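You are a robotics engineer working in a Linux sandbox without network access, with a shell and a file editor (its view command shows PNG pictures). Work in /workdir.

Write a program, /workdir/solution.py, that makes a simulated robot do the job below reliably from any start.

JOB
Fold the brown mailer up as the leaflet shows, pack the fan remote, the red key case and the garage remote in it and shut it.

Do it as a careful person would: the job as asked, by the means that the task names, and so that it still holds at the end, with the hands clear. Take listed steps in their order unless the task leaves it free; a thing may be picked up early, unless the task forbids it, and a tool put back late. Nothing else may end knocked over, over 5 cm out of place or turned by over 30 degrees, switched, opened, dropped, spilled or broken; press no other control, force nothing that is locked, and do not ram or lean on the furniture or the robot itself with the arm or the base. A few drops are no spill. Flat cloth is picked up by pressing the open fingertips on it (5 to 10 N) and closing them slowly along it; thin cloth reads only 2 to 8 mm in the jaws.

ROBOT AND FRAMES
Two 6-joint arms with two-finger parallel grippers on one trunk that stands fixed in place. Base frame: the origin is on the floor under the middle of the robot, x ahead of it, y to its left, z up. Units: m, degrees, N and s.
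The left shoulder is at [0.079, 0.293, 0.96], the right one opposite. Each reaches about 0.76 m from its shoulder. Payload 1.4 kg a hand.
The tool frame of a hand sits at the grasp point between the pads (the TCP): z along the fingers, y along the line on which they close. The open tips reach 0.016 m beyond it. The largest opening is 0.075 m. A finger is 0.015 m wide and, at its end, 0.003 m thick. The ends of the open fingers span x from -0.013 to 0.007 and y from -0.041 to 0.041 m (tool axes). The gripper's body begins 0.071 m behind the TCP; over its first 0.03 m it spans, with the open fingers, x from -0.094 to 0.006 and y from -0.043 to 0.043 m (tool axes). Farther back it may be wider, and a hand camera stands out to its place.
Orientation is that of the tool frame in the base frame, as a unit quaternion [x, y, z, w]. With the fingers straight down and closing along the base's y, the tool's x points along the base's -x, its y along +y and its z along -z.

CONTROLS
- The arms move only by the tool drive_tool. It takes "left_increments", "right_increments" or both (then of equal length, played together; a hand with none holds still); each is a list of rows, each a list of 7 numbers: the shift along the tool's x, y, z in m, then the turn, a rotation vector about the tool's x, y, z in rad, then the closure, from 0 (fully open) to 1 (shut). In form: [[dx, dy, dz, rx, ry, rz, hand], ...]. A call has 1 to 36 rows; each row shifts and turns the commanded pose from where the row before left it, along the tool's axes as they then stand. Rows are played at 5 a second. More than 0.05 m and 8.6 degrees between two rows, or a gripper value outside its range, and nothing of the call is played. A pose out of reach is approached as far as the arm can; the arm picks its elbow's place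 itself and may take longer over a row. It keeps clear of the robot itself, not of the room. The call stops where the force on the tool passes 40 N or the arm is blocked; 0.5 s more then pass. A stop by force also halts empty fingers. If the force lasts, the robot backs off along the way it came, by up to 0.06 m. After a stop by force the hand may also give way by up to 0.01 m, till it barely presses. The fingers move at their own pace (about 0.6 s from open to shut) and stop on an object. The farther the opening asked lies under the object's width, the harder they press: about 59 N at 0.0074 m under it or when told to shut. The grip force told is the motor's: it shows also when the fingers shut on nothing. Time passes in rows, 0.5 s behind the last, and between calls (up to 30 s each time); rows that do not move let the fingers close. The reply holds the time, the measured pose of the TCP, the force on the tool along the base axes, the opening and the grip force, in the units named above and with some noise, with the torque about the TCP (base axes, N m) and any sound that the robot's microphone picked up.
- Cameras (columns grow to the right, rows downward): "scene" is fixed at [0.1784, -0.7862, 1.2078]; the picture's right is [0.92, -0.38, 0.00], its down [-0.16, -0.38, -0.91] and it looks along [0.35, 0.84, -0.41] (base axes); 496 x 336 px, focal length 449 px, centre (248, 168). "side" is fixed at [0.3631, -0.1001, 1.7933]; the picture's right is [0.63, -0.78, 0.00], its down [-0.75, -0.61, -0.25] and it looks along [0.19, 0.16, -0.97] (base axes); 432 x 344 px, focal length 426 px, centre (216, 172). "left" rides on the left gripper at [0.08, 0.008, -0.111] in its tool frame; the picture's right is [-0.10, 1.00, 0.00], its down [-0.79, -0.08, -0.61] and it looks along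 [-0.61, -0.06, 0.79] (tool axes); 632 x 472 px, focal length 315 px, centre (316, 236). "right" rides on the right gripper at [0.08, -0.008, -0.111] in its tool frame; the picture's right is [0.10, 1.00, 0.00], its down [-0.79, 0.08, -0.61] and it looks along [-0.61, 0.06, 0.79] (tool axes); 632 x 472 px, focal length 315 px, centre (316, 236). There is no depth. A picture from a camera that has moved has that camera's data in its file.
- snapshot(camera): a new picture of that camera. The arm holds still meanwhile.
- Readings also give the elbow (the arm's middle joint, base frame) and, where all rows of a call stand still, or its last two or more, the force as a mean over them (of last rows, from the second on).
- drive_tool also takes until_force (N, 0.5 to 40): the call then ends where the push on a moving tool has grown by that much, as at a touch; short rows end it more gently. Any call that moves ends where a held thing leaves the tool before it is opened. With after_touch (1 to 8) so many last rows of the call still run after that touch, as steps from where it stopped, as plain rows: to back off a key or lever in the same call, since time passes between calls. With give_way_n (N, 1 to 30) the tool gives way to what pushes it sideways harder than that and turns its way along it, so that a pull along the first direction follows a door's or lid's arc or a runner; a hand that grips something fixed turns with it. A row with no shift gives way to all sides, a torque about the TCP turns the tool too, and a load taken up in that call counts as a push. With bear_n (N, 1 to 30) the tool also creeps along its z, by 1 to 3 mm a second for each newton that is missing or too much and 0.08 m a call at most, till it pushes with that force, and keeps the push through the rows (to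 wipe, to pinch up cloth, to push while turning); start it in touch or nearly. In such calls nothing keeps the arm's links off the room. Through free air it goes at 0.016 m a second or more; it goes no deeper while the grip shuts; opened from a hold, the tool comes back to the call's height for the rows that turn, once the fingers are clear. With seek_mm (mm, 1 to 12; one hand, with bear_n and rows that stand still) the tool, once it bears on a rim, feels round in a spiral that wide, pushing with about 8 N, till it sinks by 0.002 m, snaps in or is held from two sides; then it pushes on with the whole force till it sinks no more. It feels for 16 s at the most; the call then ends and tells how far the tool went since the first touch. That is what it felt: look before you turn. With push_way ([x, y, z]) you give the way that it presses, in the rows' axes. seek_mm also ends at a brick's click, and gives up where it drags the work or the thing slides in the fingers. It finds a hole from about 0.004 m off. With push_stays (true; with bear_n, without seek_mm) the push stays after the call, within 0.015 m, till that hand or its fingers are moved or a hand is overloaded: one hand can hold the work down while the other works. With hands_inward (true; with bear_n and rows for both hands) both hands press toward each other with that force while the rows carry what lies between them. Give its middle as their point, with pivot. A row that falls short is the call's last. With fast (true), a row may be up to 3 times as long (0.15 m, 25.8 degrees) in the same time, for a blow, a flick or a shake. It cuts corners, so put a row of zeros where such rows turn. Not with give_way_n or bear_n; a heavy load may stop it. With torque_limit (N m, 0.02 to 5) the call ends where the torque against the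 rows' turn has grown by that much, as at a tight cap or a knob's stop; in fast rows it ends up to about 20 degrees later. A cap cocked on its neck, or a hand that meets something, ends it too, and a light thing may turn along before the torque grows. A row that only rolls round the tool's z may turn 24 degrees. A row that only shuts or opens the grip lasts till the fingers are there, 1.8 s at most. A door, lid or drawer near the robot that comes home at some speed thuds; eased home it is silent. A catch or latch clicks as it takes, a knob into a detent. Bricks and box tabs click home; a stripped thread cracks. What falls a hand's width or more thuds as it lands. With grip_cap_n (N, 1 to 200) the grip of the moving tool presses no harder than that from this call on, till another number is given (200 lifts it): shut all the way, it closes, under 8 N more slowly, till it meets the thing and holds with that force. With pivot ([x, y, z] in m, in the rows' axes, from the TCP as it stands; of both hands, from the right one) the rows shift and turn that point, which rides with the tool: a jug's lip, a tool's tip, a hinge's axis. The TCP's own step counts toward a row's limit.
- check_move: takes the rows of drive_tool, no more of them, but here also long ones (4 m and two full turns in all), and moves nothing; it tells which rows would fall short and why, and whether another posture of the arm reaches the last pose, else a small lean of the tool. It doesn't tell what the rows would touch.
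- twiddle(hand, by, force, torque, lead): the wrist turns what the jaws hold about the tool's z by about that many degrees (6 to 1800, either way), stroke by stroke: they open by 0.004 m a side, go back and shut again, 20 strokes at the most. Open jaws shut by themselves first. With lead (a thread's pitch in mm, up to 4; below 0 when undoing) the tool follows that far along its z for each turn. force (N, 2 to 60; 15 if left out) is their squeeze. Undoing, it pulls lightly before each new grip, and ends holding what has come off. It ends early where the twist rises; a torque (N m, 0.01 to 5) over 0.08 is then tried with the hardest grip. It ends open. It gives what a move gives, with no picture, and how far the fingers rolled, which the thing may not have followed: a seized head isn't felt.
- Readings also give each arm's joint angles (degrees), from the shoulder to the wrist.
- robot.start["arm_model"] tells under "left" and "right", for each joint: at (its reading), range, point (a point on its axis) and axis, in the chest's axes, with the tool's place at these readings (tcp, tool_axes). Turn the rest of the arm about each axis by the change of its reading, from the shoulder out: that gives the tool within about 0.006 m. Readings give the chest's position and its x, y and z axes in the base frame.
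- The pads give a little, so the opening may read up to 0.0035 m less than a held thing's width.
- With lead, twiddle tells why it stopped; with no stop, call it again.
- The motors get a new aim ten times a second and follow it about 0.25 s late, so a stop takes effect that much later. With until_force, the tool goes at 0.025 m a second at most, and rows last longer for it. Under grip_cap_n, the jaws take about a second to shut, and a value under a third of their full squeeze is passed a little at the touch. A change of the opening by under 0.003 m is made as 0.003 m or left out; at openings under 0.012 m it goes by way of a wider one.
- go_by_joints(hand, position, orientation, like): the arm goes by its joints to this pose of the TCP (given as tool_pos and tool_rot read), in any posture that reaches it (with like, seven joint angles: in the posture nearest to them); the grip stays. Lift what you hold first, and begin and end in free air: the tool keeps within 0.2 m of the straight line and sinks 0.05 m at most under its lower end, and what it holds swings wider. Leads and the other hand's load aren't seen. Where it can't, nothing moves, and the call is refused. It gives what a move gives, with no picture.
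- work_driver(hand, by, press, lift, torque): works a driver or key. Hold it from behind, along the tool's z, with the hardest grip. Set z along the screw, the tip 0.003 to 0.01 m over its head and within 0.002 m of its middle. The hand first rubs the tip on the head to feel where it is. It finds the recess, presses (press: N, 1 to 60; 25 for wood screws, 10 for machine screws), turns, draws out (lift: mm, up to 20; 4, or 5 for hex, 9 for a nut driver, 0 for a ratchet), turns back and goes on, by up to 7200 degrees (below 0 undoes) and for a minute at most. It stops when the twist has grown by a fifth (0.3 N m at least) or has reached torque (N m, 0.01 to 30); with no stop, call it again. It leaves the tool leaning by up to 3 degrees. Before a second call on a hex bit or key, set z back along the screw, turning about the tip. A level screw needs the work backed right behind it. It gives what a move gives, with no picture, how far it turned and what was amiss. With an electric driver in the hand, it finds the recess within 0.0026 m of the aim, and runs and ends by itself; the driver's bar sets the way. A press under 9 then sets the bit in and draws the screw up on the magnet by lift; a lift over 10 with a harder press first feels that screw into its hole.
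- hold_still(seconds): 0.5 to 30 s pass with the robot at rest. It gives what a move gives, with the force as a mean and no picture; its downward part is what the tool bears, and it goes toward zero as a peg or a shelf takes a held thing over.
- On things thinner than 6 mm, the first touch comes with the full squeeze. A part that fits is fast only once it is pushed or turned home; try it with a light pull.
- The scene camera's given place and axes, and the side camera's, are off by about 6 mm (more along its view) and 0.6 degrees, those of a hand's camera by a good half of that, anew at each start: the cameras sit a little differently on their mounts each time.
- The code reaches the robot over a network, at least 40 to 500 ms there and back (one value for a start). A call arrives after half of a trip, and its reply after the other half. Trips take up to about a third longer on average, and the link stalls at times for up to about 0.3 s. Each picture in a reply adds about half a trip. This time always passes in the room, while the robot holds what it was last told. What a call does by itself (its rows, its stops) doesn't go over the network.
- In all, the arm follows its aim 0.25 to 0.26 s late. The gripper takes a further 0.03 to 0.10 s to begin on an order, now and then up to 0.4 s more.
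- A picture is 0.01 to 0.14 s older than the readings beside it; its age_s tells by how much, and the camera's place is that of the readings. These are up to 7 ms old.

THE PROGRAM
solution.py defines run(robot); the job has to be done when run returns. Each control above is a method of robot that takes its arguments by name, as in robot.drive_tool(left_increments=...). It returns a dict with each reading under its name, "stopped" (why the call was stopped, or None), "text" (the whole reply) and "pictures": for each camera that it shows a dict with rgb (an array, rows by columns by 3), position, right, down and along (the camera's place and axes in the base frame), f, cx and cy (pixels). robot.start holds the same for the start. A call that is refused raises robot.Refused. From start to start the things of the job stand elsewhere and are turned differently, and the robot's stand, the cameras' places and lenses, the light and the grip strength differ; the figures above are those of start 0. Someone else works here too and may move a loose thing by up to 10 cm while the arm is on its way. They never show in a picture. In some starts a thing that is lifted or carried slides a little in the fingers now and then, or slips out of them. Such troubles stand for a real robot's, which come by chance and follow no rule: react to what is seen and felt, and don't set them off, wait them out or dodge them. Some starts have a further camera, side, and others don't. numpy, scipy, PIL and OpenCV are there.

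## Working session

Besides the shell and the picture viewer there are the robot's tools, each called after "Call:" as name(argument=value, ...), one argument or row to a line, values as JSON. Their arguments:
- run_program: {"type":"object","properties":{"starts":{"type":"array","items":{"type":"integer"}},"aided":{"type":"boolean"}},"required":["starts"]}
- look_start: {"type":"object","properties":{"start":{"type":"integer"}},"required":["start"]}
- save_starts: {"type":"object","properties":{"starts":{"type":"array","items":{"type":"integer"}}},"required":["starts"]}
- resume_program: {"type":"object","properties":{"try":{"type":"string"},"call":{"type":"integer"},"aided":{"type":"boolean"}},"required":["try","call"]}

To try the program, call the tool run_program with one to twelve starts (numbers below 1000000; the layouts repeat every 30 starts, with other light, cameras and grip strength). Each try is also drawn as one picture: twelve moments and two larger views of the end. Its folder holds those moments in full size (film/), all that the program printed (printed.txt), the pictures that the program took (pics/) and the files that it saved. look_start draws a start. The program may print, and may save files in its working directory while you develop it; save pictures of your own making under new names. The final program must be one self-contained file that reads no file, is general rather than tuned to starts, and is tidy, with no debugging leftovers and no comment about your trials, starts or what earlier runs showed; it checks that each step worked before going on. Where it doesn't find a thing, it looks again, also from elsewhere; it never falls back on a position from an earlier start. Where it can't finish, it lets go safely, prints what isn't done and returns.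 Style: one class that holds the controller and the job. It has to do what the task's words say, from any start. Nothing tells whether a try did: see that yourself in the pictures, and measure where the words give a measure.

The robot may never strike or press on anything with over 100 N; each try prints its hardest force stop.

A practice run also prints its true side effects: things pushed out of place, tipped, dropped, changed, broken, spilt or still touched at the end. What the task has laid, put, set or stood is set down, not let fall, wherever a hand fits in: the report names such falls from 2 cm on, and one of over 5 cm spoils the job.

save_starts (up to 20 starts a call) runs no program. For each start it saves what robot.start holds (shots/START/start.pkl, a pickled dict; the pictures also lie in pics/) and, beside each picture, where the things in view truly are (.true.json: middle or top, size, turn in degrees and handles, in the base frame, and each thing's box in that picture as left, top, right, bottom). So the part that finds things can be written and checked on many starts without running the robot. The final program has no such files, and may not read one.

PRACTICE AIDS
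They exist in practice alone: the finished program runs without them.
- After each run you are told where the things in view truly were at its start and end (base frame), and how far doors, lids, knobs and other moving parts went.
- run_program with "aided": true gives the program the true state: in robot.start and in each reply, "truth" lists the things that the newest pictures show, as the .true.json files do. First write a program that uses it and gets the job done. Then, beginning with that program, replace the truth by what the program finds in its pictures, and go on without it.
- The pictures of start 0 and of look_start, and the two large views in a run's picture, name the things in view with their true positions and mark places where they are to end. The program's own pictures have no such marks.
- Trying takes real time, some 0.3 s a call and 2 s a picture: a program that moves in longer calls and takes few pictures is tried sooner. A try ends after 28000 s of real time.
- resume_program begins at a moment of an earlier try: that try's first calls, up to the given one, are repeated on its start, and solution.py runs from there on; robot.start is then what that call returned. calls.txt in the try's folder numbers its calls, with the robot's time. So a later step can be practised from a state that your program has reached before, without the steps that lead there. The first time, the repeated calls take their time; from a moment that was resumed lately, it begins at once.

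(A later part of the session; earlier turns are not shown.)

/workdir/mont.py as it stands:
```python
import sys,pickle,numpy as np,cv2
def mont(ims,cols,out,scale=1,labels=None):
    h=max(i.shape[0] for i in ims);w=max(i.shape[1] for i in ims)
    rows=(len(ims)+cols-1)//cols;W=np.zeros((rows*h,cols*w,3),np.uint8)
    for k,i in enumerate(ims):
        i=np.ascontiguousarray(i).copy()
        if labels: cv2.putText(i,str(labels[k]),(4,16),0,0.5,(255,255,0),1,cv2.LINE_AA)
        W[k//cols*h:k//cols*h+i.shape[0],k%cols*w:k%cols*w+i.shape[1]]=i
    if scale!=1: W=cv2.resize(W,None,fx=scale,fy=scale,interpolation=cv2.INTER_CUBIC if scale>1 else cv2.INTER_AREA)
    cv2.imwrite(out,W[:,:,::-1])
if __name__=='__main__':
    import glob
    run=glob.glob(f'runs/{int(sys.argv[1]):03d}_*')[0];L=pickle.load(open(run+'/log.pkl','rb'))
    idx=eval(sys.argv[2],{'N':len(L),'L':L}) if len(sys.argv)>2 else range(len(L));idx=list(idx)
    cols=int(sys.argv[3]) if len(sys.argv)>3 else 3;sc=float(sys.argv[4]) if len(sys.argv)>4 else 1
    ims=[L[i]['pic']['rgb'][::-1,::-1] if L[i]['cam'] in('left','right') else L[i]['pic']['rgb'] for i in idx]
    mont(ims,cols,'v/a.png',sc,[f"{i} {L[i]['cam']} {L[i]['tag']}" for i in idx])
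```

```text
truly, at the start (base frame, m): brown mailer middle [0.484, -0.052, 0.741], turned 164.0 degrees; fan remote middle [0.429, 0.13, 0.748], turned -70.0 degrees; brown mailer inside top [0.483, -0.056, 0.743], turned 164.0 degrees; red key case middle [0.538, -0.474, 0.748], turned 14.0 degrees; garage remote middle [0.623, 0.151, 0.748], turned 59.0 degrees; brown mailer right lid wing middle [0.332, -0.195, 0.741], turned to 0.0 degrees (shut 90.0, open 0.0); brown mailer right back ear middle [0.347, -0.105, 0.741], turned to 0.0 degrees (shut 90.0, open 0.0); brown mailer lid middle [0.433, -0.224, 0.741], turned to -0.0 degrees (shut 90.0, open 0.0); brown mailer tuck flap middle [0.409, -0.306, 0.741], turned to -0.0 degrees (shut 90.0, open 0.0); brown mailer back wall middle [0.458, -0.139, 0.741], turned to -0.0 degrees (shut 90.0, open 0.0); brown mailer right wall top middle [0.331, -0.007, 0.741], turned to -0.0 degrees (shut 90.0, open 0.0); brown mailer right outer wall middle [0.364, -0.017, 0.741], turned to -0.0 degrees (shut 90.0, open 0.0); brown mailer right inner wall middle [0.298, 0.003, 0.741], turned to -0.0 degrees (shut 90.0, open 0.0); brown mailer left lid wing middle [0.534, -0.255, 0.741], turned to 0.0 degrees (shut 90.0, open 0.0); brown mailer right front ear middle [0.398, 0.066, 0.741], turned to -0.0 degrees (shut 90.0, open 0.0); brown mailer left back ear middle [0.57, -0.171, 0.741], turned to 0.0 degrees (shut 90.0, open 0.0)
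truly, at the end (base frame, m): brown mailer middle [0.404, -0.013, 0.741], turned -88.0 degrees; brown mailer right wall top middle [0.407, -0.103, 0.805], turned to 89.4 degrees (shut 90.0, open 0.0); brown mailer right outer wall middle [0.407, -0.107, 0.773], turned to 89.6 degrees (shut 90.0, open 0.0); brown mailer right lid wing middle [0.407, -0.094, 0.779], turned to 92.7 degrees (shut 90.0, open 0.0); brown mailer right inner wall middle [0.407, -0.099, 0.774], turned to 89.9 degrees (shut 90.0, open 0.0); brown mailer left wall top middle [0.401, 0.077, 0.804], turned to 91.3 degrees (shut 90.0, open 0.0); brown mailer left front ear middle [0.368, 0.076, 0.772], turned to 89.5 degrees (shut 90.0, open 0.0); brown mailer left outer wall middle [0.401, 0.08, 0.773], turned to 89.6 degrees (shut 90.0, open 0.0); brown mailer left lid wing middle [0.402, 0.069, 0.779], turned to 89.2 degrees (shut 90.0, open 0.0); brown mailer left inner wall middle [0.402, 0.073, 0.773], turned to 88.1 degrees (shut 90.0, open 0.0); brown mailer lid middle [0.404, -0.013, 0.802], turned to 91.1 degrees (shut 90.0, open 0.0); brown mailer front wall middle [0.345, -0.015, 0.773], turned to 89.2 degrees (shut 90.0, open 0.0); brown mailer tuck flap middle [0.348, -0.015, 0.772], turned to 88.5 degrees (shut 90.0, open 0.0); brown mailer back wall middle [0.462, -0.011, 0.773], turned to 91.2 degrees (shut 90.0, open 0.0)
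truly, parts that move: brown mailer right lid wing turns from 90 (shut) to 0 (open) degrees: 0 at the start, -0.3 to 158.2 on the way, 92.7 at the end; brown mailer right back ear turns from 90 (shut) to 0 (open) degrees: 0 at the start, 0 to 163.1 on the way, 89.6 at the end; brown mailer lid turns from 90 (shut) to 0 (open) degrees: -0 at the start, -12.2 to 91.1 on the way, 91.1 at the end; brown mailer tuck flap turns from 90 (shut) to 0 (open) degrees: -0 at the start, -1.2 to 146.8 on the way, 88.5 at the end; brown mailer back wall turns from 90 (shut) to 0 (open) degrees: -0 at the start, -0 to 112.8 on the way, 91.2 at the end; brown mailer right wall top turns from 90 (shut) to 0 (open) degrees: -0 at the start, -1.2 to 94.3 on the way, 89.4 at the end; brown mailer right outer wall turns from 90 (shut) to 0 (open) degrees: -0 at the start, -0.2 to 100.2 on the way, 89.6 at the end; brown mailer right inner wall turns from 90 (shut) to 0 (open) degrees: -0 at the start, -0 to 132.7 on the way, 89.9 at the end
put_aside: the fingers missed the fan remote
roll_side: the front and back walls do not stand upright
The mailer is folded, packed and shut, after 34 steps.

start 109: the program ran to its end; ended at 1294 s after 799 calls; force stops 1, the hardest at 40 N; side effects: none; picture: runs/115_start109/film.png
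truly, at the start (base frame, m): brown mailer middle [0.393, -0.092, 0.741], turned -120.0 degrees; fan remote middle [0.515, 0.257, 0.748], turned 120.0 degrees; brown mailer inside top [0.397, -0.094, 0.743], turned -120.0 degrees; red key case middle [0.357, -0.439, 0.748], turned 18.0 degrees; garage remote middle [0.365, 0.184, 0.748], turned 1.0 degrees; brown mailer right outer wall middle [0.331, -0.2, 0.741], turned to -0.0 degrees (shut 90.0, open 0.0); brown mailer right wall top middle [0.314, -0.231, 0.741], turned to 0.0 degrees (shut 90.0, open 0.0); brown mailer right back ear middle [0.413, -0.237, 0.741], turned to 0.0 degrees (shut 90.0, open 0.0); brown mailer right front ear middle [0.258, -0.149, 0.741], turned to -0.0 degrees (shut 90.0, open 0.0); brown mailer back wall middle [0.472, -0.137, 0.741], turned to -0.0 degrees (shut 90.0, open 0.0); brown mailer right inner wall middle [0.297, -0.26, 0.741], turned to 0.0 degrees (shut 90.0, open 0.0); brown mailer front wall middle [0.315, -0.047, 0.741], turned to 0.0 degrees (shut 90.0, open 0.0); brown mailer right lid wing middle [0.498, -0.273, 0.741], turned to 0.0 degrees (shut 90.0, open 0.0); brown mailer lid middle [0.549, -0.181, 0.741], turned to -0.0 degrees (shut 90.0, open 0.0); brown mailer left front ear middle [0.374, 0.053, 0.741], turned to -0.0 degrees (shut 90.0, open 0.0); brown mailer left outer wall middle [0.455, 0.017, 0.741], turned to -0.0 degrees (shut 90.0, open 0.0)
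truly, at the end (base frame, m): brown mailer middle [0.406, -0.015, 0.741], turned -91.0 degrees; brown mailer right wall top middle [0.404, -0.105, 0.804], turned to 90.6 degrees (shut 90.0, open 0.0); brown mailer left wall top middle [0.408, 0.075, 0.805], turned to 90.1 degrees (shut 90.0, open 0.0); brown mailer right outer wall middle [0.404, -0.109, 0.773], turned to 89.6 degrees (shut 90.0, open 0.0); brown mailer right lid wing middle [0.405, -0.097, 0.779], turned to 90.0 degrees (shut 90.0, open 0.0); brown mailer right inner wall middle [0.404, -0.102, 0.773], turned to 88.7 degrees (shut 90.0, open 0.0); brown mailer left front ear middle [0.375, 0.076, 0.772], turned to 89.5 degrees (shut 90.0, open 0.0); brown mailer left outer wall middle [0.409, 0.078, 0.773], turned to 89.6 degrees (shut 90.0, open 0.0); brown mailer left inner wall middle [0.408, 0.071, 0.773], turned to 89.2 degrees (shut 90.0, open 0.0); brown mailer left lid wing middle [0.409, 0.066, 0.779], turned to 91.6 degrees (shut 90.0, open 0.0); brown mailer lid middle [0.407, -0.015, 0.802], turned to 91.1 degrees (shut 90.0, open 0.0); brown mailer front wall middle [0.347, -0.014, 0.773], turned to 89.2 degrees (shut 90.0, open 0.0); brown mailer tuck flap middle [0.35, -0.014, 0.772], turned to 88.5 degrees (shut 90.0, open 0.0); brown mailer back wall middle [0.465, -0.017, 0.773], turned to 91.2 degrees (shut 90.0, open 0.0); pod dome middle [0.46, -0.58, 0.756], turned -90.0 degrees; pod dome middle [0.532, -0.58, 0.756], turned -90.0 degrees
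truly, parts that move: brown mailer right outer wall turns from 90 (shut) to 0 (open) degrees: -0 at the start, -0.1 to 95.9 on the way, 89.6 at the end; brown mailer right wall top turns from 90 (shut) to 0 (open) degrees: 0 at the start, -1.3 to 94.9 on the way, 90.6 at the end; brown mailer right back ear turns from 90 (shut) to 0 (open) degrees: 0 at the start, 0 to 154.1 on the way, 89.5 at the end; brown mailer right front ear turns from 90 (shut) to 0 (open) degrees: -0 at the start, -0 to 160.3 on the way, 89.5 at the end; brown mailer back wall turns from 90 (shut) to 0 (open) degrees: -0 at the start, -0 to 112.6 on the way, 91.2 at the end; brown mailer right inner wall turns from 90 (shut) to 0 (open) degrees: 0 at the start, 0 to 136.5 on the way, 88.7 at the end; brown mailer front wall turns from 90 (shut) to 0 (open) degrees: 0 at the start, 0 to 106.3 on the way, 89.2 at the end; brown mailer right lid wing turns from 90 (shut) to 0 (open) degrees: 0 at the start, 0 to 153.8 on the way, 90 at the end
lift_front: stopped in row 4 (right hand): the force on the tool passed its limit at 40 N (the readings are from after the stop); the commanded pose is now the measured one
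The mailer is folded, packed and shut, after 30 steps.

start 111: the program ran to its end; ended at 1364 s after 800 calls; force stops 0; side effects: none; picture: runs/115_start111/film.png
truly, at the start (base frame, m): brown mailer middle [0.451, 0.114, 0.741], turned -163.0 degrees; fan remote middle [0.439, 0.337, 0.748], turned -47.0 degrees; brown mailer inside top [0.452, 0.11, 0.743], turned -163.0 degrees; red key case middle [0.33, -0.227, 0.748], turned 147.0 degrees; garage remote middle [0.306, 0.405, 0.748], turned 35.0 degrees; brown mailer right inner wall middle [0.265, 0.059, 0.741], turned to 0.0 degrees (shut 90.0, open 0.0); brown mailer right back ear middle [0.365, -0.004, 0.741], turned to 0.0 degrees (shut 90.0, open 0.0); brown mailer right wall top middle [0.297, 0.069, 0.741], turned to 0.0 degrees (shut 90.0, open 0.0); brown mailer right outer wall middle [0.331, 0.078, 0.741], turned to -0.0 degrees (shut 90.0, open 0.0); brown mailer right front ear middle [0.314, 0.166, 0.741], turned to -0.0 degrees (shut 90.0, open 0.0); brown mailer right lid wing middle [0.401, -0.089, 0.741], turned to 0.0 degrees (shut 90.0, open 0.0); brown mailer front wall middle [0.425, 0.201, 0.741], turned to 0.0 degrees (shut 90.0, open 0.0); brown mailer back wall middle [0.477, 0.027, 0.741], turned to -0.0 degrees (shut 90.0, open 0.0); brown mailer lid middle [0.502, -0.058, 0.741], turned to -0.0 degrees (shut 90.0, open 0.0); brown mailer left front ear middle [0.536, 0.233, 0.741], turned to -0.0 degrees (shut 90.0, open 0.0); brown mailer tuck flap middle [0.526, -0.139, 0.741], turned to -0.0 degrees (shut 90.0, open 0.0)
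truly, at the end (base frame, m): brown mailer middle [0.387, -0.027, 0.741], turned -94.0 degrees; brown mailer right wall top middle [0.381, -0.117, 0.805], turned to 89.3 degrees (shut 90.0, open 0.0); brown mailer right outer wall middle [0.38, -0.12, 0.773], turned to 89.6 degrees (shut 90.0, open 0.0); brown mailer right lid wing middle [0.382, -0.108, 0.779], turned to 91.2 degrees (shut 90.0, open 0.0); brown mailer right inner wall middle [0.381, -0.113, 0.774], turned to 90.0 degrees (shut 90.0, open 0.0); brown mailer left wall top middle [0.393, 0.063, 0.805], turned to 90.4 degrees (shut 90.0, open 0.0); brown mailer left front ear middle [0.36, 0.065, 0.772], turned to 89.6 degrees (shut 90.0, open 0.0); brown mailer left outer wall middle [0.393, 0.066, 0.773], turned to 89.6 degrees (shut 90.0, open 0.0); brown mailer left lid wing middle [0.393, 0.055, 0.779], turned to 90.0 degrees (shut 90.0, open 0.0); brown mailer left inner wall middle [0.393, 0.059, 0.773], turned to 88.9 degrees (shut 90.0, open 0.0); brown mailer lid middle [0.387, -0.027, 0.802], turned to 91.1 degrees (shut 90.0, open 0.0); brown mailer front wall middle [0.327, -0.023, 0.773], turned to 89.2 degrees (shut 90.0, open 0.0); brown mailer tuck flap middle [0.33, -0.023, 0.772], turned to 88.5 degrees (shut 90.0, open 0.0); pod dome middle [0.41, -0.43, 0.756], turned -90.0 degrees; brown mailer back wall middle [0.445, -0.031, 0.773], turned to 91.2 degrees (shut 90.0, open 0.0); pod dome middle [0.482, -0.43, 0.756], turned -90.0 degrees
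truly, parts that move: brown mailer right inner wall turns from 90 (shut) to 0 (open) degrees: 0 at the start, 0 to 137.9 on the way, 90 at the end; brown mailer right back ear turns from 90 (shut) to 0 (open) degrees: 0 at the start, 0 to 152.7 on the way, 89.5 at the end; brown mailer right wall top turns from 90 (shut) to 0 (open) degrees: 0 at the start, -4.1 to 94.1 on the way, 89.3 at the end; brown mailer right outer wall turns from 90 (shut) to 0 (open) degrees: -0 at the start, -1 to 91 on the way, 89.6 at the end; brown mailer right front ear turns from 90 (shut) to 0 (open) degrees: -0 at the start, -0 to 161.4 on the way, 89.5 at the end; brown mailer right lid wing turns from 90 (shut) to 0 (open) degrees: 0 at the start, 0 to 155.4 on the way, 91.2 at the end; brown mailer front wall turns from 90 (shut) to 0 (open) degrees: 0 at the start, 0 to 105.8 on the way, 89.2 at the end; brown mailer back wall turns from 90 (shut) to 0 (open) degrees: -0 at the start, -0 to 111.1 on the way, 91.2 at the end
pack: a thing slipped out of the fingers
The mailer is folded, packed and shut, after 30 steps.

start 113: the program ran to its end; ended at 1414 s after 719 calls; force stops 0; side effects: none; picture: runs/115_start113/film.png
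truly, at the start (base frame, m): brown mailer middle [0.328, -0.022, 0.741], turned -85.0 degrees; fan remote middle [0.474, 0.376, 0.748], turned -97.0 degrees; brown mailer inside top [0.332, -0.021, 0.743], turned -85.0 degrees; red key case middle [0.285, -0.339, 0.748], turned -145.0 degrees; garage remote middle [0.281, 0.281, 0.748], turned 52.0 degrees; brown mailer right outer wall middle [0.339, -0.146, 0.741], turned to -0.0 degrees (shut 90.0, open 0.0); brown mailer right front ear middle [0.249, -0.145, 0.741], turned to -0.0 degrees (shut 90.0, open 0.0); brown mailer right wall top middle [0.342, -0.181, 0.741], turned to 0.0 degrees (shut 90.0, open 0.0); brown mailer front wall middle [0.238, -0.03, 0.741], turned to 0.0 degrees (shut 90.0, open 0.0); brown mailer right inner wall middle [0.345, -0.215, 0.741], turned to 0.0 degrees (shut 90.0, open 0.0); brown mailer right back ear middle [0.427, -0.13, 0.741], turned to 0.0 degrees (shut 90.0, open 0.0); brown mailer back wall middle [0.418, -0.014, 0.741], turned to -0.0 degrees (shut 90.0, open 0.0); brown mailer left wall top middle [0.314, 0.138, 0.741], turned to 0.0 degrees (shut 90.0, open 0.0); brown mailer left inner wall middle [0.311, 0.172, 0.741], turned to 0.0 degrees (shut 90.0, open 0.0); brown mailer left outer wall middle [0.317, 0.103, 0.741], turned to -0.0 degrees (shut 90.0, open 0.0); brown mailer left front ear middle [0.229, 0.086, 0.741], turned to -0.0 degrees (shut 90.0, open 0.0)
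truly, at the end (base frame, m): brown mailer middle [0.396, -0.004, 0.741], turned -91.0 degrees; brown mailer right wall top middle [0.396, -0.094, 0.805], turned to 90.2 degrees (shut 90.0, open 0.0); brown mailer left wall top middle [0.397, 0.086, 0.805], turned to 90.3 degrees (shut 90.0, open 0.0); brown mailer left front ear middle [0.364, 0.087, 0.772], turned to 89.6 degrees (shut 90.0, open 0.0); brown mailer right outer wall middle [0.396, -0.097, 0.773], turned to 89.6 degrees (shut 90.0, open 0.0); brown mailer left outer wall middle [0.397, 0.09, 0.773], turned to 89.6 degrees (shut 90.0, open 0.0); brown mailer right lid wing middle [0.396, -0.086, 0.779], turned to 89.7 degrees (shut 90.0, open 0.0); brown mailer right inner wall middle [0.396, -0.09, 0.773], turned to 89.1 degrees (shut 90.0, open 0.0); brown mailer left lid wing middle [0.398, 0.078, 0.779], turned to 90.1 degrees (shut 90.0, open 0.0); brown mailer left inner wall middle [0.397, 0.083, 0.773], turned to 89.0 degrees (shut 90.0, open 0.0); brown mailer lid middle [0.397, -0.004, 0.802], turned to 91.1 degrees (shut 90.0, open 0.0); brown mailer front wall middle [0.337, -0.003, 0.773], turned to 89.2 degrees (shut 90.0, open 0.0); brown mailer tuck flap middle [0.34, -0.003, 0.772], turned to 88.5 degrees (shut 90.0, open 0.0); pod dome middle [0.41, -0.48, 0.756], turned -90.0 degrees; brown mailer back wall middle [0.455, -0.004, 0.773], turned to 91.2 degrees (shut 90.0, open 0.0); pod dome middle [0.482, -0.48, 0.756], turned -90.0 degrees
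truly, parts that move: brown mailer right outer wall turns from 90 (shut) to 0 (open) degrees: -0 at the start, -0.1 to 95.2 on the way, 89.6 at the end; brown mailer right front ear turns from 90 (shut) to 0 (open) degrees: -0 at the start, -0 to 161 on the way, 89.5 at the end; brown mailer right wall top turns from 90 (shut) to 0 (open) degrees: 0 at the start, -2 to 94.1 on the way, 90.2 at the end; brown mailer front wall turns from 90 (shut) to 0 (open) degrees: 0 at the start, 0 to 104.7 on the way, 89.2 at the end; brown mailer right inner wall turns from 90 (shut) to 0 (open) degrees: 0 at the start, 0 to 136.9 on the way, 89.1 at the end; brown mailer right back ear turns from 90 (shut) to 0 (open) degrees: 0 at the start, 0 to 149.7 on the way, 89.5 at the end; brown mailer back wall turns from 90 (shut) to 0 (open) degrees: -0 at the start, -0 to 111.3 on the way, 91.2 at the end; brown mailer left wall top turns from 90 (shut) to 0 (open) degrees: 0 at the start, -1.7 to 94.3 on the way, 90.3 at the end
The mailer is folded, packed and shut, after 26 steps.
```

```bash
cd /workdir && cmp solution.py runs/115_start90/solution.py && echo "solution.py is the run-115 file"; cat ends.py; python ends.py 115
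```

```text
solution.py is the run-115 file
"ends.py run : last look into the box and last overview, per start"
import sys,glob,json,cv2,numpy as np
from mont import mont
ims=[];lab=[]
for d in sorted(glob.glob(f'runs/{sys.argv[1]}_start*')):
    J=sorted(glob.glob(d+'/pics/*_right.json'),key=lambda f:int(f.split('/')[-1].split('_')[0]))
    inb=[f for f in J if (lambda p:abs(p['position'][1]+0.015)<0.07 and p['position'][2]>0.97 and abs(p['along'][1])<0.25 and 0.2<p['position'][0]<0.34)(json.load(open(f)))]
    rd=lambda f:cv2.imread(f[:-4]+'png')[::-1,::-1,::-1]
    g=lambda im:(255*(im/255.)**0.7).astype(np.uint8)
    a=rd(inb[-1])[205:385,190:430] if inb else np.zeros((180,240,3),np.uint8)
    S=sorted(glob.glob(d+'/pics/*_side.png'),key=lambda f:int(f.split('/')[-1].split('_')[0]))
    b=cv2.resize(cv2.imread(S[-1])[150:270,135:275,::-1],(210,180),interpolation=cv2.INTER_CUBIC) if S else cv2.resize(rd(J[-1])[170:,140:490],(210,180))
    ims.append(g(np.hstack([a,b])));lab.append(d.split('start')[1]+('' if S else ' no side'))
mont(ims,3,'v/a.png',1,lab)
```

View /workdir/v/a.png

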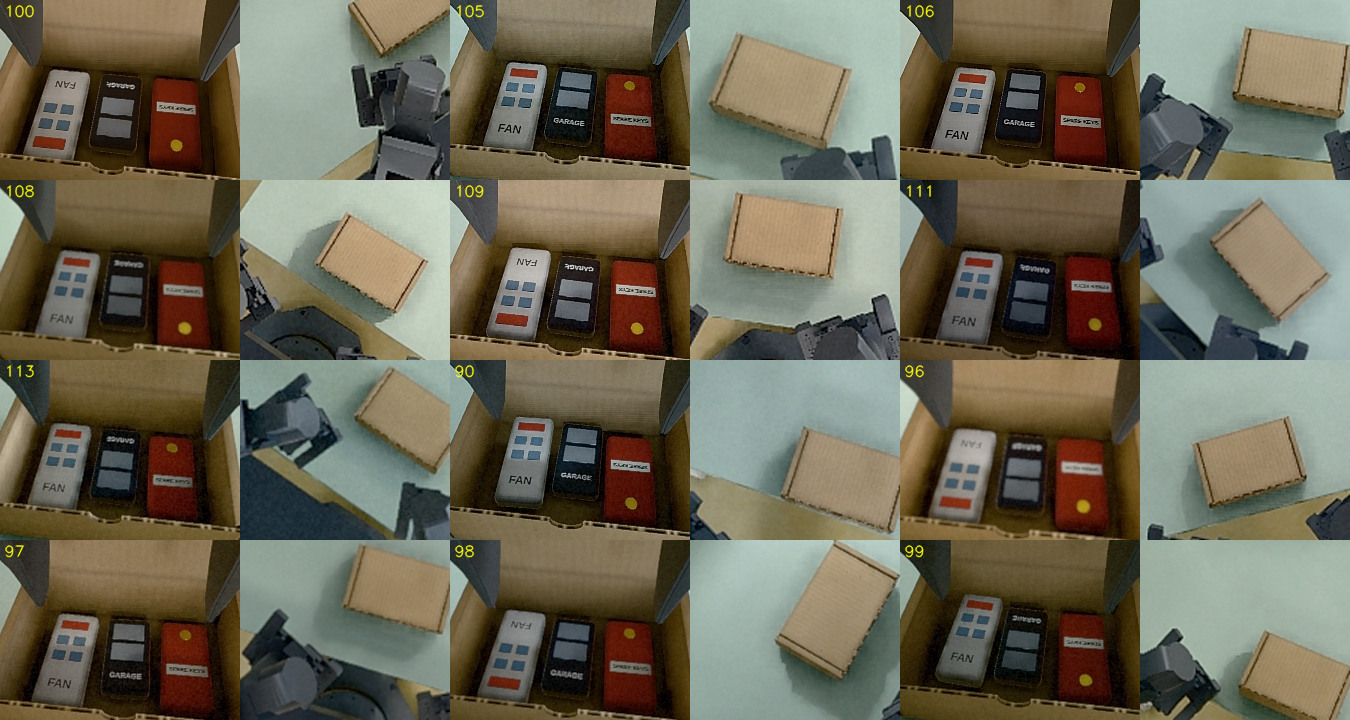

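```bash
cd /workdir && cp solution.py old/c18a/solution_run115.py && cat dev_noside2.py && cp dev_noside2.py solution.py
```

```text
import sys; sys.path.insert(0,'/workdir')
from rig import *
def run(robot):
    robot.start['pictures'].pop('side',None)
    trial(robot,whole,peeks=1,until=lambda d,step:d.tries[step]>=(9 if step[0][:4] in('lift','drag','shif') else 7))
```

Call:
run_program(
  starts=[114,115,116,117,118,119],
  aided=true,
)

```text
start 114: the program ran to its end; ended at 1068 s after 585 calls; force stops 0; side effects: none; picture: runs/116_start114/film.png
truly, at the start (base frame, m): brown mailer middle [0.47, 0.014, 0.741], turned -96.0 degrees; fan remote middle [0.613, 0.219, 0.748], turned 117.0 degrees; brown mailer inside top [0.474, 0.014, 0.743], turned -96.0 degrees; red key case middle [0.372, -0.477, 0.748], turned -64.0 degrees; garage remote middle [0.474, 0.296, 0.748], turned -74.0 degrees; brown mailer right front ear middle [0.37, -0.093, 0.741], turned to -0.0 degrees (shut 90.0, open 0.0); brown mailer left front ear middle [0.392, 0.139, 0.741], turned to -0.0 degrees (shut 90.0, open 0.0); brown mailer right inner wall middle [0.451, -0.179, 0.741], turned to 0.0 degrees (shut 90.0, open 0.0); brown mailer right wall top middle [0.455, -0.145, 0.741], turned to 0.0 degrees (shut 90.0, open 0.0); brown mailer right outer wall middle [0.458, -0.11, 0.741], turned to -0.0 degrees (shut 90.0, open 0.0); brown mailer front wall middle [0.38, 0.023, 0.741], turned to 0.0 degrees (shut 90.0, open 0.0); brown mailer left outer wall middle [0.482, 0.139, 0.741], turned to -0.0 degrees (shut 90.0, open 0.0); brown mailer left wall top middle [0.485, 0.174, 0.741], turned to 0.0 degrees (shut 90.0, open 0.0); brown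 mailer left inner wall middle [0.489, 0.208, 0.741], turned to 0.0 degrees (shut 90.0, open 0.0); brown mailer right back ear middle [0.548, -0.11, 0.741], turned to 0.0 degrees (shut 90.0, open 0.0); brown mailer left back ear middle [0.57, 0.122, 0.741], turned to 0.0 degrees (shut 90.0, open 0.0)
truly, at the end (base frame, m): brown mailer middle [0.399, -0.01, 0.741], turned -90.0 degrees; fan remote middle [0.396, 0.038, 0.751], turned 90.0 degrees; brown mailer inside top [0.403, -0.01, 0.743], turned -90.0 degrees; red key case middle [0.372, -0.477, 0.748], turned -64.0 degrees; garage remote middle [0.493, 0.268, 0.748], turned -123.0 degrees; brown mailer left lid wing middle [0.46, 0.095, 0.863], turned to -0.0 degrees (shut 90.0, open 0.0); brown mailer left wall top middle [0.399, 0.08, 0.804], turned to 92.9 degrees (shut 90.0, open 0.0); brown mailer right lid wing middle [0.459, -0.116, 0.863], turned to 1.3 degrees (shut 90.0, open 0.0); brown mailer right wall top middle [0.399, -0.1, 0.804], turned to 91.7 degrees (shut 90.0, open 0.0); brown mailer left front ear middle [0.366, 0.08, 0.772], turned to 89.9 degrees (shut 90.0, open 0.0); brown mailer right front ear middle [0.366, -0.1, 0.772], turned to 89.7 degrees (shut 90.0, open 0.0); brown mailer left outer wall middle [0.399, 0.083, 0.773], turned to 89.6 degrees (shut 90.0, open 0.0); brown mailer left inner wall middle [0.399, 0.076, 0.773], turned to 86.4 degrees (shut 90.0, open 0.0); brown mailer right outer wall middle [0.399, -0.104, 0.773], turned to 89.6 degrees (shut 90.0, open 0.0); brown mailer right inner wall middle [0.399, -0.097, 0.773], turned to 87.7 degrees (shut 90.0, open 0.0); brown mailer left back ear middle [0.433, 0.08, 0.772], turned to 89.5 degrees (shut 90.0, open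 0.0)
truly, parts that move: brown mailer right front ear turns from 90 (shut) to 0 (open) degrees: -0 at the start, -0 to 167.2 on the way, 89.7 at the end; brown mailer left front ear turns from 90 (shut) to 0 (open) degrees: -0 at the start, -0 to 167.9 on the way, 89.9 at the end; brown mailer right inner wall turns from 90 (shut) to 0 (open) degrees: 0 at the start, 0 to 135 on the way, 87.7 at the end; brown mailer right wall top turns from 90 (shut) to 0 (open) degrees: 0 at the start, -1.4 to 94.1 on the way, 91.7 at the end; brown mailer right outer wall turns from 90 (shut) to 0 (open) degrees: -0 at the start, -0.5 to 97.6 on the way, 89.6 at the end; brown mailer front wall turns from 90 (shut) to 0 (open) degrees: 0 at the start, 0 to 106 on the way, 89.4 at the end; brown mailer left outer wall turns from 90 (shut) to 0 (open) degrees: -0 at the start, -0.3 to 97.1 on the way, 89.6 at the end; brown mailer left wall top turns from 90 (shut) to 0 (open) degrees: 0 at the start, -1.1 to 94.1 on the way, 92.9 at the end
until drag:2 lift_back:2 packred:7 | last [('pack', 'red key case')]

start 115: the program ran to its end; ended at 1408 s after 793 calls; force stops 0; side effects: none; picture: runs/116_start115/film.png
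truly, at the start (base frame, m): brown mailer middle [0.446, -0.046, 0.741], turned -104.0 degrees; fan remote middle [0.596, 0.232, 0.748], turned -14.0 degrees; brown mailer inside top [0.45, -0.047, 0.743], turned -104.0 degrees; red key case middle [0.601, -0.35, 0.748], turned 57.0 degrees; garage remote middle [0.491, 0.277, 0.748], turned -178.0 degrees; brown mailer right front ear middle [0.332, -0.137, 0.741], turned to -0.0 degrees (shut 90.0, open 0.0); brown mailer front wall middle [0.359, -0.024, 0.741], turned to 0.0 degrees (shut 90.0, open 0.0); brown mailer right outer wall middle [0.416, -0.167, 0.741], turned to -0.0 degrees (shut 90.0, open 0.0); brown mailer right wall top middle [0.408, -0.201, 0.741], turned to 0.0 degrees (shut 90.0, open 0.0); brown mailer right inner wall middle [0.4, -0.235, 0.741], turned to 0.0 degrees (shut 90.0, open 0.0); brown mailer right back ear middle [0.505, -0.18, 0.741], turned to 0.0 degrees (shut 90.0, open 0.0); brown mailer left front ear middle [0.388, 0.088, 0.741], turned to -0.0 degrees (shut 90.0, open 0.0); brown mailer back wall middle [0.534, -0.068, 0.741], turned to -0.0 degrees (shut 90.0, open 0.0); brown mailer left outer wall middle [0.477, 0.075, 0.741], turned to -0.0 degrees (shut 90.0, open 0.0); brown mailer left wall top middle [0.485, 0.109, 0.741], turned to 0.0 degrees (shut 90.0, open 0.0); brown mailer right lid wing middle [0.596, -0.192, 0.741], turned to 0.0 degrees (shut 90.0, open 0.0)
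truly, at the end (base frame, m): brown mailer middle [0.401, -0.005, 0.741], turned -95.0 degrees; fan remote middle [0.417, 0.046, 0.751], turned 84.0 degrees; brown mailer inside top [0.405, -0.005, 0.743], turned -95.0 degrees; red key case middle [0.405, -0.056, 0.751], turned 87.0 degrees; garage remote middle [0.409, -0.002, 0.751], turned -98.0 degrees; brown mailer right wall top middle [0.393, -0.095, 0.804], turned to 91.9 degrees (shut 90.0, open 0.0); brown mailer right front ear middle [0.36, -0.092, 0.772], turned to 89.5 degrees (shut 90.0, open 0.0); brown mailer right outer wall middle [0.393, -0.098, 0.773], turned to 89.6 degrees (shut 90.0, open 0.0); brown mailer right lid wing middle [0.395, -0.086, 0.779], turned to 91.9 degrees (shut 90.0, open 0.0); brown mailer right inner wall middle [0.394, -0.091, 0.773], turned to 87.4 degrees (shut 90.0, open 0.0); brown mailer right back ear middle [0.425, -0.097, 0.771], turned to 89.5 degrees (shut 90.0, open 0.0); brown mailer left wall top middle [0.408, 0.085, 0.805], turned to 89.5 degrees (shut 90.0, open 0.0); brown mailer left front ear middle [0.375, 0.088, 0.772], turned to 89.6 degrees (shut 90.0, open 0.0); brown mailer left outer wall middle [0.408, 0.088, 0.773], turned to 89.6 degrees (shut 90.0, open 0.0); brown mailer left lid wing middle [0.408, 0.077, 0.779], turned to 89.1 degrees (shut 90.0, open 0.0); brown mailer left inner wall middle [0.408, 0.081, 0.774], turned to 89.8 degrees (shut 90.0, open 0.0)
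truly, parts that move: brown mailer right front ear turns from 90 (shut) to 0 (open) degrees: -0 at the start, -0 to 165.1 on the way, 89.5 at the end; brown mailer front wall turns from 90 (shut) to 0 (open) degrees: 0 at the start, 0 to 103.5 on the way, 89.2 at the end; brown mailer right outer wall turns from 90 (shut) to 0 (open) degrees: -0 at the start, -0.1 to 100.4 on the way, 89.6 at the end; brown mailer right wall top turns from 90 (shut) to 0 (open) degrees: 0 at the start, -0.3 to 95 on the way, 91.9 at the end; brown mailer right inner wall turns from 90 (shut) to 0 (open) degrees: 0 at the start, 0 to 134.6 on the way, 87.4 at the end; brown mailer right back ear turns from 90 (shut) to 0 (open) degrees: 0 at the start, 0 to 160.9 on the way, 89.5 at the end; brown mailer left front ear turns from 90 (shut) to 0 (open) degrees: -0 at the start, -0 to 172 on the way, 89.6 at the end; brown mailer back wall turns from 90 (shut) to 0 (open) degrees: -0 at the start, -0 to 113.6 on the way, 91.2 at the end
ok lift_back:2 lift_front:2 roll_side-1:2 packfan:4 | last [('shut_lid',)]

start 116: the program ran to its end; ended at 1144 s after 668 calls; force stops 0; side effects: none; picture: runs/116_start116/film.png
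truly, at the start (base frame, m): brown mailer middle [0.459, 0.017, 0.741], turned -96.0 degrees; fan remote middle [0.595, 0.283, 0.748], turned 73.0 degrees; brown mailer inside top [0.463, 0.017, 0.743], turned -96.0 degrees; red key case middle [0.685, -0.278, 0.748], turned -153.0 degrees; garage remote middle [0.657, 0.203, 0.748], turned 99.0 degrees; brown mailer right front ear middle [0.359, -0.09, 0.741], turned to -0.0 degrees (shut 90.0, open 0.0); brown mailer left front ear middle [0.382, 0.142, 0.741], turned to -0.0 degrees (shut 90.0, open 0.0); brown mailer front wall middle [0.37, 0.026, 0.741], turned to 0.0 degrees (shut 90.0, open 0.0); brown mailer right outer wall middle [0.447, -0.107, 0.741], turned to -0.0 degrees (shut 90.0, open 0.0); brown mailer left inner wall middle [0.478, 0.211, 0.741], turned to 0.0 degrees (shut 90.0, open 0.0); brown mailer left wall top middle [0.475, 0.176, 0.741], turned to 0.0 degrees (shut 90.0, open 0.0); brown mailer right wall top middle [0.444, -0.142, 0.741], turned to 0.0 degrees (shut 90.0, open 0.0); brown mailer left outer wall middle [0.472, 0.142, 0.741], turned to -0.0 degrees (shut 90.0, open 0.0); brown mailer right inner wall middle [0.44, -0.176, 0.741], turned to 0.0 degrees (shut 90.0, open 0.0); brown mailer right back ear middle [0.537, -0.107, 0.741], turned to 0.0 degrees (shut 90.0, open 0.0); brown mailer left back ear middle [0.56, 0.124, 0.741], turned to 0.0 degrees (shut 90.0, open 0.0)
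truly, at the end (base frame, m): brown mailer middle [0.407, -0.001, 0.741], turned -91.0 degrees; fan remote middle [0.406, 0.054, 0.751], turned 89.0 degrees; brown mailer inside top [0.411, -0.001, 0.743], turned -91.0 degrees; red key case middle [0.413, -0.051, 0.751], turned -91.0 degrees; garage remote middle [0.412, 0.003, 0.751], turned 89.0 degrees; brown mailer left wall top middle [0.409, 0.09, 0.804], turned to 90.8 degrees (shut 90.0, open 0.0); brown mailer left front ear middle [0.376, 0.09, 0.772], turned to 89.5 degrees (shut 90.0, open 0.0); brown mailer right wall top middle [0.405, -0.091, 0.805], turned to 90.3 degrees (shut 90.0, open 0.0); brown mailer left outer wall middle [0.409, 0.093, 0.773], turned to 89.6 degrees (shut 90.0, open 0.0); brown mailer left lid wing middle [0.41, 0.082, 0.779], turned to 89.1 degrees (shut 90.0, open 0.0); brown mailer left inner wall middle [0.409, 0.086, 0.773], turned to 88.6 degrees (shut 90.0, open 0.0); brown mailer right outer wall middle [0.405, -0.094, 0.773], turned to 89.6 degrees (shut 90.0, open 0.0); brown mailer right lid wing middle [0.406, -0.083, 0.779], turned to 89.1 degrees (shut 90.0, open 0.0); brown mailer right inner wall middle [0.405, -0.087, 0.773], turned to 89.1 degrees (shut 90.0, open 0.0); brown mailer left back ear middle [0.441, 0.089, 0.771], turned to 89.5 degrees (shut 90.0, open 0.0); brown mailer right back ear middle [0.437, -0.091, 0.771], turned to 89.5 degrees (shut 90.0, open 0.0)
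truly, parts that move: brown mailer right front ear turns from 90 (shut) to 0 (open) degrees: -0 at the start, -0 to 163.1 on the way, 89.5 at the end; brown mailer left front ear turns from 90 (shut) to 0 (open) degrees: -0 at the start, -0 to 165.6 on the way, 89.5 at the end; brown mailer front wall turns from 90 (shut) to 0 (open) degrees: 0 at the start, 0 to 105.3 on the way, 89.2 at the end; brown mailer right outer wall turns from 90 (shut) to 0 (open) degrees: -0 at the start, -0.3 to 98.1 on the way, 89.6 at the end; brown mailer left inner wall turns from 90 (shut) to 0 (open) degrees: 0 at the start, 0 to 134.9 on the way, 88.6 at the end; brown mailer left wall top turns from 90 (shut) to 0 (open) degrees: 0 at the start, -3.6 to 94.9 on the way, 90.8 at the end; brown mailer right wall top turns from 90 (shut) to 0 (open) degrees: 0 at the start, -1.6 to 94.3 on the way, 90.3 at the end; brown mailer left outer wall turns from 90 (shut) to 0 (open) degrees: -0 at the start, -0.5 to 94 on the way, 89.6 at the end
ok drag:2 lift_back:2 packred:2 | last [('shut_lid',)]

start 117: the program ran to its end; ended at 296 s after 206 calls; force stops 0; side effects: none; picture: runs/116_start117/film.png
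truly, at the start (base frame, m): brown mailer middle [0.402, 0.173, 0.741], turned -119.0 degrees; fan remote middle [0.585, 0.322, 0.748], turned 4.0 degrees; brown mailer inside top [0.406, 0.171, 0.743], turned -119.0 degrees; red key case middle [0.379, -0.214, 0.748], turned 9.0 degrees; garage remote middle [0.311, 0.407, 0.748], turned 123.0 degrees; brown mailer right inner wall middle [0.308, 0.003, 0.741], turned to 0.0 degrees (shut 90.0, open 0.0); brown mailer right wall top middle [0.325, 0.033, 0.741], turned to 0.0 degrees (shut 90.0, open 0.0); brown mailer front wall middle [0.323, 0.216, 0.741], turned to 0.0 degrees (shut 90.0, open 0.0); brown mailer right outer wall middle [0.342, 0.063, 0.741], turned to -0.0 degrees (shut 90.0, open 0.0); brown mailer left front ear middle [0.38, 0.318, 0.741], turned to -0.0 degrees (shut 90.0, open 0.0); brown mailer right front ear middle [0.268, 0.114, 0.741], turned to -0.0 degrees (shut 90.0, open 0.0); brown mailer right back ear middle [0.424, 0.028, 0.741], turned to 0.0 degrees (shut 90.0, open 0.0); brown mailer left outer wall middle [0.462, 0.282, 0.741], turned to -0.0 degrees (shut 90.0, open 0.0); brown mailer left wall top middle [0.479, 0.313, 0.741], turned to 0.0 degrees (shut 90.0, open 0.0); brown mailer left inner wall middle [0.496, 0.343, 0.741], turned to 0.0 degrees (shut 90.0, open 0.0); brown mailer back wall middle [0.481, 0.129, 0.741], turned to -0.0 degrees (shut 90.0, open 0.0)
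truly, at the end (base frame, m): brown mailer middle [0.402, 0.173, 0.741], turned -119.0 degrees; fan remote middle [0.61, 0.302, 0.748], turned 122.0 degrees; brown mailer inside top [0.406, 0.171, 0.743], turned -119.0 degrees; red key case middle [0.379, -0.214, 0.748], turned 9.0 degrees; garage remote middle [0.311, 0.407, 0.748], turned 123.0 degrees; brown mailer front wall middle [0.323, 0.216, 0.741], turned to 0.0 degrees (shut 90.0, open 0.0); brown mailer right front ear middle [0.268, 0.114, 0.741], turned to -0.0 degrees (shut 90.0, open 0.0); brown mailer left front ear middle [0.38, 0.318, 0.741], turned to -0.0 degrees (shut 90.0, open 0.0); brown mailer right outer wall middle [0.342, 0.063, 0.741], turned to -0.0 degrees (shut 90.0, open 0.0); brown mailer left outer wall middle [0.462, 0.282, 0.741], turned to -0.0 degrees (shut 90.0, open 0.0); brown mailer back wall middle [0.481, 0.129, 0.741], turned to -0.0 degrees (shut 90.0, open 0.0); brown mailer right wall top middle [0.325, 0.033, 0.741], turned to 0.0 degrees (shut 90.0, open 0.0); brown mailer left wall top middle [0.479, 0.313, 0.741], turned to 0.0 degrees (shut 90.0, open 0.0); brown mailer right back ear middle [0.424, 0.028, 0.741], turned to 0.0 degrees (shut 90.0, open 0.0); brown mailer left back ear middle [0.536, 0.231, 0.741], turned to 0.0 degrees (shut 90.0, open 0.0); pod dome middle [0.46, -0.43, 0.756], turned -90.0 degrees
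truly, parts that move: brown mailer right inner wall turns from 90 (shut) to 0 (open) degrees: 0 at the start, 0 to 0 on the way, 0 at the end; brown mailer right wall top turns from 90 (shut) to 0 (open) degrees: 0 at the start, 0 to 0 on the way, 0 at the end; brown mailer front wall turns from 90 (shut) to 0 (open) degrees: 0 at the start, 0 to 0 on the way, 0 at the end; brown mailer right outer wall turns from 90 (shut) to 0 (open) degrees: -0 at the start, -0 to -0 on the way, -0 at the end; brown mailer left front ear turns from 90 (shut) to 0 (open) degrees: -0 at the start, -0 to -0 on the way, -0 at the end; brown mailer right front ear turns from 90 (shut) to 0 (open) degrees: -0 at the start, -0 to -0 on the way, -0 at the end; brown mailer right back ear turns from 90 (shut) to 0 (open) degrees: 0 at the start, 0 to 0 on the way, 0 at the end; brown mailer left outer wall turns from 90 (shut) to 0 (open) degrees: -0 at the start, -0 to -0 on the way, -0 at the end
until put_asidefan:7 | last [('put_aside', 'fan remote')]

start 118: the program ran to its end; ended at 1862 s after 853 calls; force stops 0; side effects: none; picture: runs/116_start118/film.png
truly, at the start (base frame, m): brown mailer middle [0.35, 0.031, 0.741], turned -62.0 degrees; fan remote middle [0.505, 0.317, 0.748], turned 8.0 degrees; brown mailer inside top [0.353, 0.033, 0.743], turned -62.0 degrees; red key case middle [0.316, -0.241, 0.748], turned 162.0 degrees; garage remote middle [0.369, 0.29, 0.748], turned -138.0 degrees; brown mailer left inner wall middle [0.258, 0.202, 0.741], turned to 0.0 degrees (shut 90.0, open 0.0); brown mailer left wall top middle [0.274, 0.172, 0.741], turned to 0.0 degrees (shut 90.0, open 0.0); brown mailer left back ear middle [0.373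, 0.176, 0.741], turned to 0.0 degrees (shut 90.0, open 0.0); brown mailer left outer wall middle [0.291, 0.141, 0.741], turned to -0.0 degrees (shut 90.0, open 0.0); brown mailer front wall middle [0.27, -0.011, 0.741], turned to 0.0 degrees (shut 90.0, open 0.0); brown mailer left lid wing middle [0.459, 0.209, 0.741], turned to 0.0 degrees (shut 90.0, open 0.0); brown mailer right front ear middle [0.326, -0.113, 0.741], turned to -0.0 degrees (shut 90.0, open 0.0); brown mailer left front ear middle [0.216, 0.092, 0.741], turned to -0.0 degrees (shut 90.0, open 0.0); brown mailer right outer wall middle [0.409, -0.079, 0.741], turned to -0.0 degrees (shut 90.0, open 0.0); brown mailer back wall middle [0.43, 0.074, 0.741], turned to -0.0 degrees (shut 90.0, open 0.0); brown mailer right wall top middle [0.425, -0.11, 0.741], turned to 0.0 degrees (shut 90.0, open 0.0)
truly, at the end (base frame, m): brown mailer middle [0.419, -0.027, 0.741], turned -92.0 degrees; fan remote middle [0.423, 0.027, 0.751], turned 87.0 degrees; brown mailer inside top [0.423, -0.028, 0.743], turned -92.0 degrees; red key case middle [0.42, -0.078, 0.751], turned 88.0 degrees; garage remote middle [0.431, -0.025, 0.751], turned -93.0 degrees; brown mailer right lid wing middle [0.477, -0.135, 0.863], turned to 1.2 degrees (shut 90.0, open 0.0); brown mailer right wall top middle [0.416, -0.118, 0.805], turned to 81.8 degrees (shut 90.0, open 0.0); brown mailer right front ear middle [0.383, -0.117, 0.772], turned to 89.6 degrees (shut 90.0, open 0.0); brown mailer right outer wall middle [0.416, -0.121, 0.773], turned to 89.7 degrees (shut 90.0, open 0.0); brown mailer right inner wall middle [0.416, -0.114, 0.774], turned to 98.1 degrees (shut 90.0, open 0.0); brown mailer left wall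 top middle [0.421, 0.063, 0.804], turned to 92.7 degrees (shut 90.0, open 0.0); brown mailer left lid wing middle [0.459, 0.054, 0.863], turned to 89.1 degrees (shut 90.0, open 0.0); brown mailer left front ear middle [0.389, 0.063, 0.772], turned to 89.9 degrees (shut 90.0, open 0.0); brown mailer right back ear middle [0.449, -0.118, 0.772], turned to 89.5 degrees (shut 90.0, open 0.0); brown mailer left outer wall middle [0.421, 0.066, 0.773], turned to 89.6 degrees (shut 90.0, open 0.0); brown mailer left inner wall middle [0.421, 0.059, 0.773], turned to 86.6 degrees (shut 90.0, open 0.0)
truly, parts that move: brown mailer left inner wall turns from 90 (shut) to 0 (open) degrees: 0 at the start, 0 to 137.5 on the way, 86.6 at the end; brown mailer left wall top turns from 90 (shut) to 0 (open) degrees: 0 at the start, -0.4 to 94.2 on the way, 92.7 at the end; brown mailer left back ear turns from 90 (shut) to 0 (open) degrees: 0 at the start, 0 to 152.9 on the way, 89.5 at the end; brown mailer left outer wall turns from 90 (shut) to 0 (open) degrees: -0 at the start, -0.2 to 98.5 on the way, 89.6 at the end; brown mailer front wall turns from 90 (shut) to 0 (open) degrees: 0 at the start, 0 to 103.6 on the way, 90.1 at the end; brown mailer left lid wing turns from 90 (shut) to 0 (open) degrees: 0 at the start, -1.1 to 149.9 on the way, 89.1 at the end; brown mailer right front ear turns from 90 (shut) to 0 (open) degrees: -0 at the start, -0 to 159.9 on the way, 89.6 at the end; brown mailer left front ear turns from 90 (shut) to 0 (open) degrees: -0 at the start, -0 to 172 on the way, 89.9 at the end
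until drag:4 lift_back:3 lift_front:2 crease_wing1:7 | last [('shift',)]

start 119: the program ran to its end; ended at 1426 s after 818 calls; force stops 1, the hardest at 40 N; side effects: none; picture: runs/116_start119/film.png
truly, at the start (base frame, m): brown mailer middle [0.484, 0.112, 0.741], turned -131.0 degrees; fan remote middle [0.677, 0.207, 0.748], turned 141.0 degrees; brown mailer inside top [0.487, 0.109, 0.743], turned -131.0 degrees; red key case middle [0.399, -0.327, 0.748], turned -169.0 degrees; garage remote middle [0.449, 0.332, 0.748], turned -107.0 degrees; brown mailer right inner wall middle [0.356, -0.034, 0.741], turned to 0.0 degrees (shut 90.0, open 0.0); brown mailer right wall top middle [0.378, -0.008, 0.741], turned to 0.0 degrees (shut 90.0, open 0.0); brown mailer right outer wall middle [0.401, 0.018, 0.741], turned to -0.0 degrees (shut 90.0, open 0.0); brown mailer right front ear middle [0.34, 0.084, 0.741], turned to -0.0 degrees (shut 90.0, open 0.0); brown mailer front wall middle [0.416, 0.172, 0.741], turned to 0.0 degrees (shut 90.0, open 0.0); brown mailer left front ear middle [0.494, 0.258, 0.741], turned to -0.0 degrees (shut 90.0, open 0.0); brown mailer right back ear middle [0.474, -0.034, 0.741], turned to 0.0 degrees (shut 90.0, open 0.0); brown mailer left outer wall middle [0.566, 0.206, 0.741], turned to -0.0 degrees (shut 90.0, open 0.0); brown mailer left wall top middle [0.589, 0.232, 0.741], turned to 0.0 degrees (shut 90.0, open 0.0); brown mailer right lid wing middle [0.549, -0.086, 0.741], turned to 0.0 degrees (shut 90.0, open 0.0); brown mailer back wall middle [0.552, 0.052, 0.741], turned to -0.0 degrees (shut 90.0, open 0.0)
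truly, at the end (base frame, m): brown mailer middle [0.41, -0.014, 0.741], turned -90.0 degrees; fan remote middle [0.412, 0.037, 0.751], turned 88.0 degrees; brown mailer inside top [0.414, -0.014, 0.743], turned -90.0 degrees; red key case middle [0.418, -0.065, 0.751], turned 91.0 degrees; garage remote middle [0.419, -0.014, 0.751], turned -91.0 degrees; brown mailer right wall top middle [0.41, -0.104, 0.805], turned to 90.1 degrees (shut 90.0, open 0.0); brown mailer left wall top middle [0.41, 0.076, 0.805], turned to 88.7 degrees (shut 90.0, open 0.0); brown mailer right outer wall middle [0.41, -0.107, 0.773], turned to 89.6 degrees (shut 90.0, open 0.0); brown mailer right lid wing middle [0.41, -0.095, 0.779], turned to 91.8 degrees (shut 90.0, open 0.0); brown mailer right inner wall middle [0.41, -0.1, 0.774], turned to 89.3 degrees (shut 90.0, open 0.0); brown mailer left front ear middle [0.377, 0.076, 0.772], turned to 89.7 degrees (shut 90.0, open 0.0); brown mailer left outer wall middle [0.41, 0.08, 0.773], turned to 89.6 degrees (shut 90.0, open 0.0); brown mailer left lid wing middle [0.411, 0.068, 0.779], turned to 89.1 degrees (shut 90.0, open 0.0); brown mailer left inner wall middle [0.41, 0.072, 0.774], turned to 90.7 degrees (shut 90.0, open 0.0); brown mailer right back ear middle [0.442, -0.104, 0.771], turned to 89.5 degrees (shut 90.0, open 0.0); brown mailer left back ear middle [0.443, 0.076, 0.771], turned to 89.6 degrees (shut 90.0, open 0.0)
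truly, parts that move: brown mailer right inner wall turns from 90 (shut) to 0 (open) degrees: 0 at the start, 0 to 137.3 on the way, 89.3 at the end; brown mailer right wall top turns from 90 (shut) to 0 (open) degrees: 0 at the start, -0.5 to 94.1 on the way, 90.1 at the end; brown mailer right outer wall turns from 90 (shut) to 0 (open) degrees: -0 at the start, -0.2 to 100.1 on the way, 89.6 at the end; brown mailer right front ear turns from 90 (shut) to 0 (open) degrees: -0 at the start, -0 to 164 on the way, 89.5 at the end; brown mailer front wall turns from 90 (shut) to 0 (open) degrees: 0 at the start, 0 to 101.6 on the way, 89.2 at the end; brown mailer left front ear turns from 90 (shut) to 0 (open) degrees: -0 at the start, -0 to 172 on the way, 89.7 at the end; brown mailer right back ear turns from 90 (shut) to 0 (open) degrees: 0 at the start, 0 to 159.2 on the way, 89.5 at the end; brown mailer left outer wall turns from 90 (shut) to 0 (open) degrees: -0 at the start, -0.1 to 95.9 on the way, 89.6 at the end
ok drag:3 lift_back:3 lift_front:2 crease_flap:2 | last [('shut_lid',)]
```

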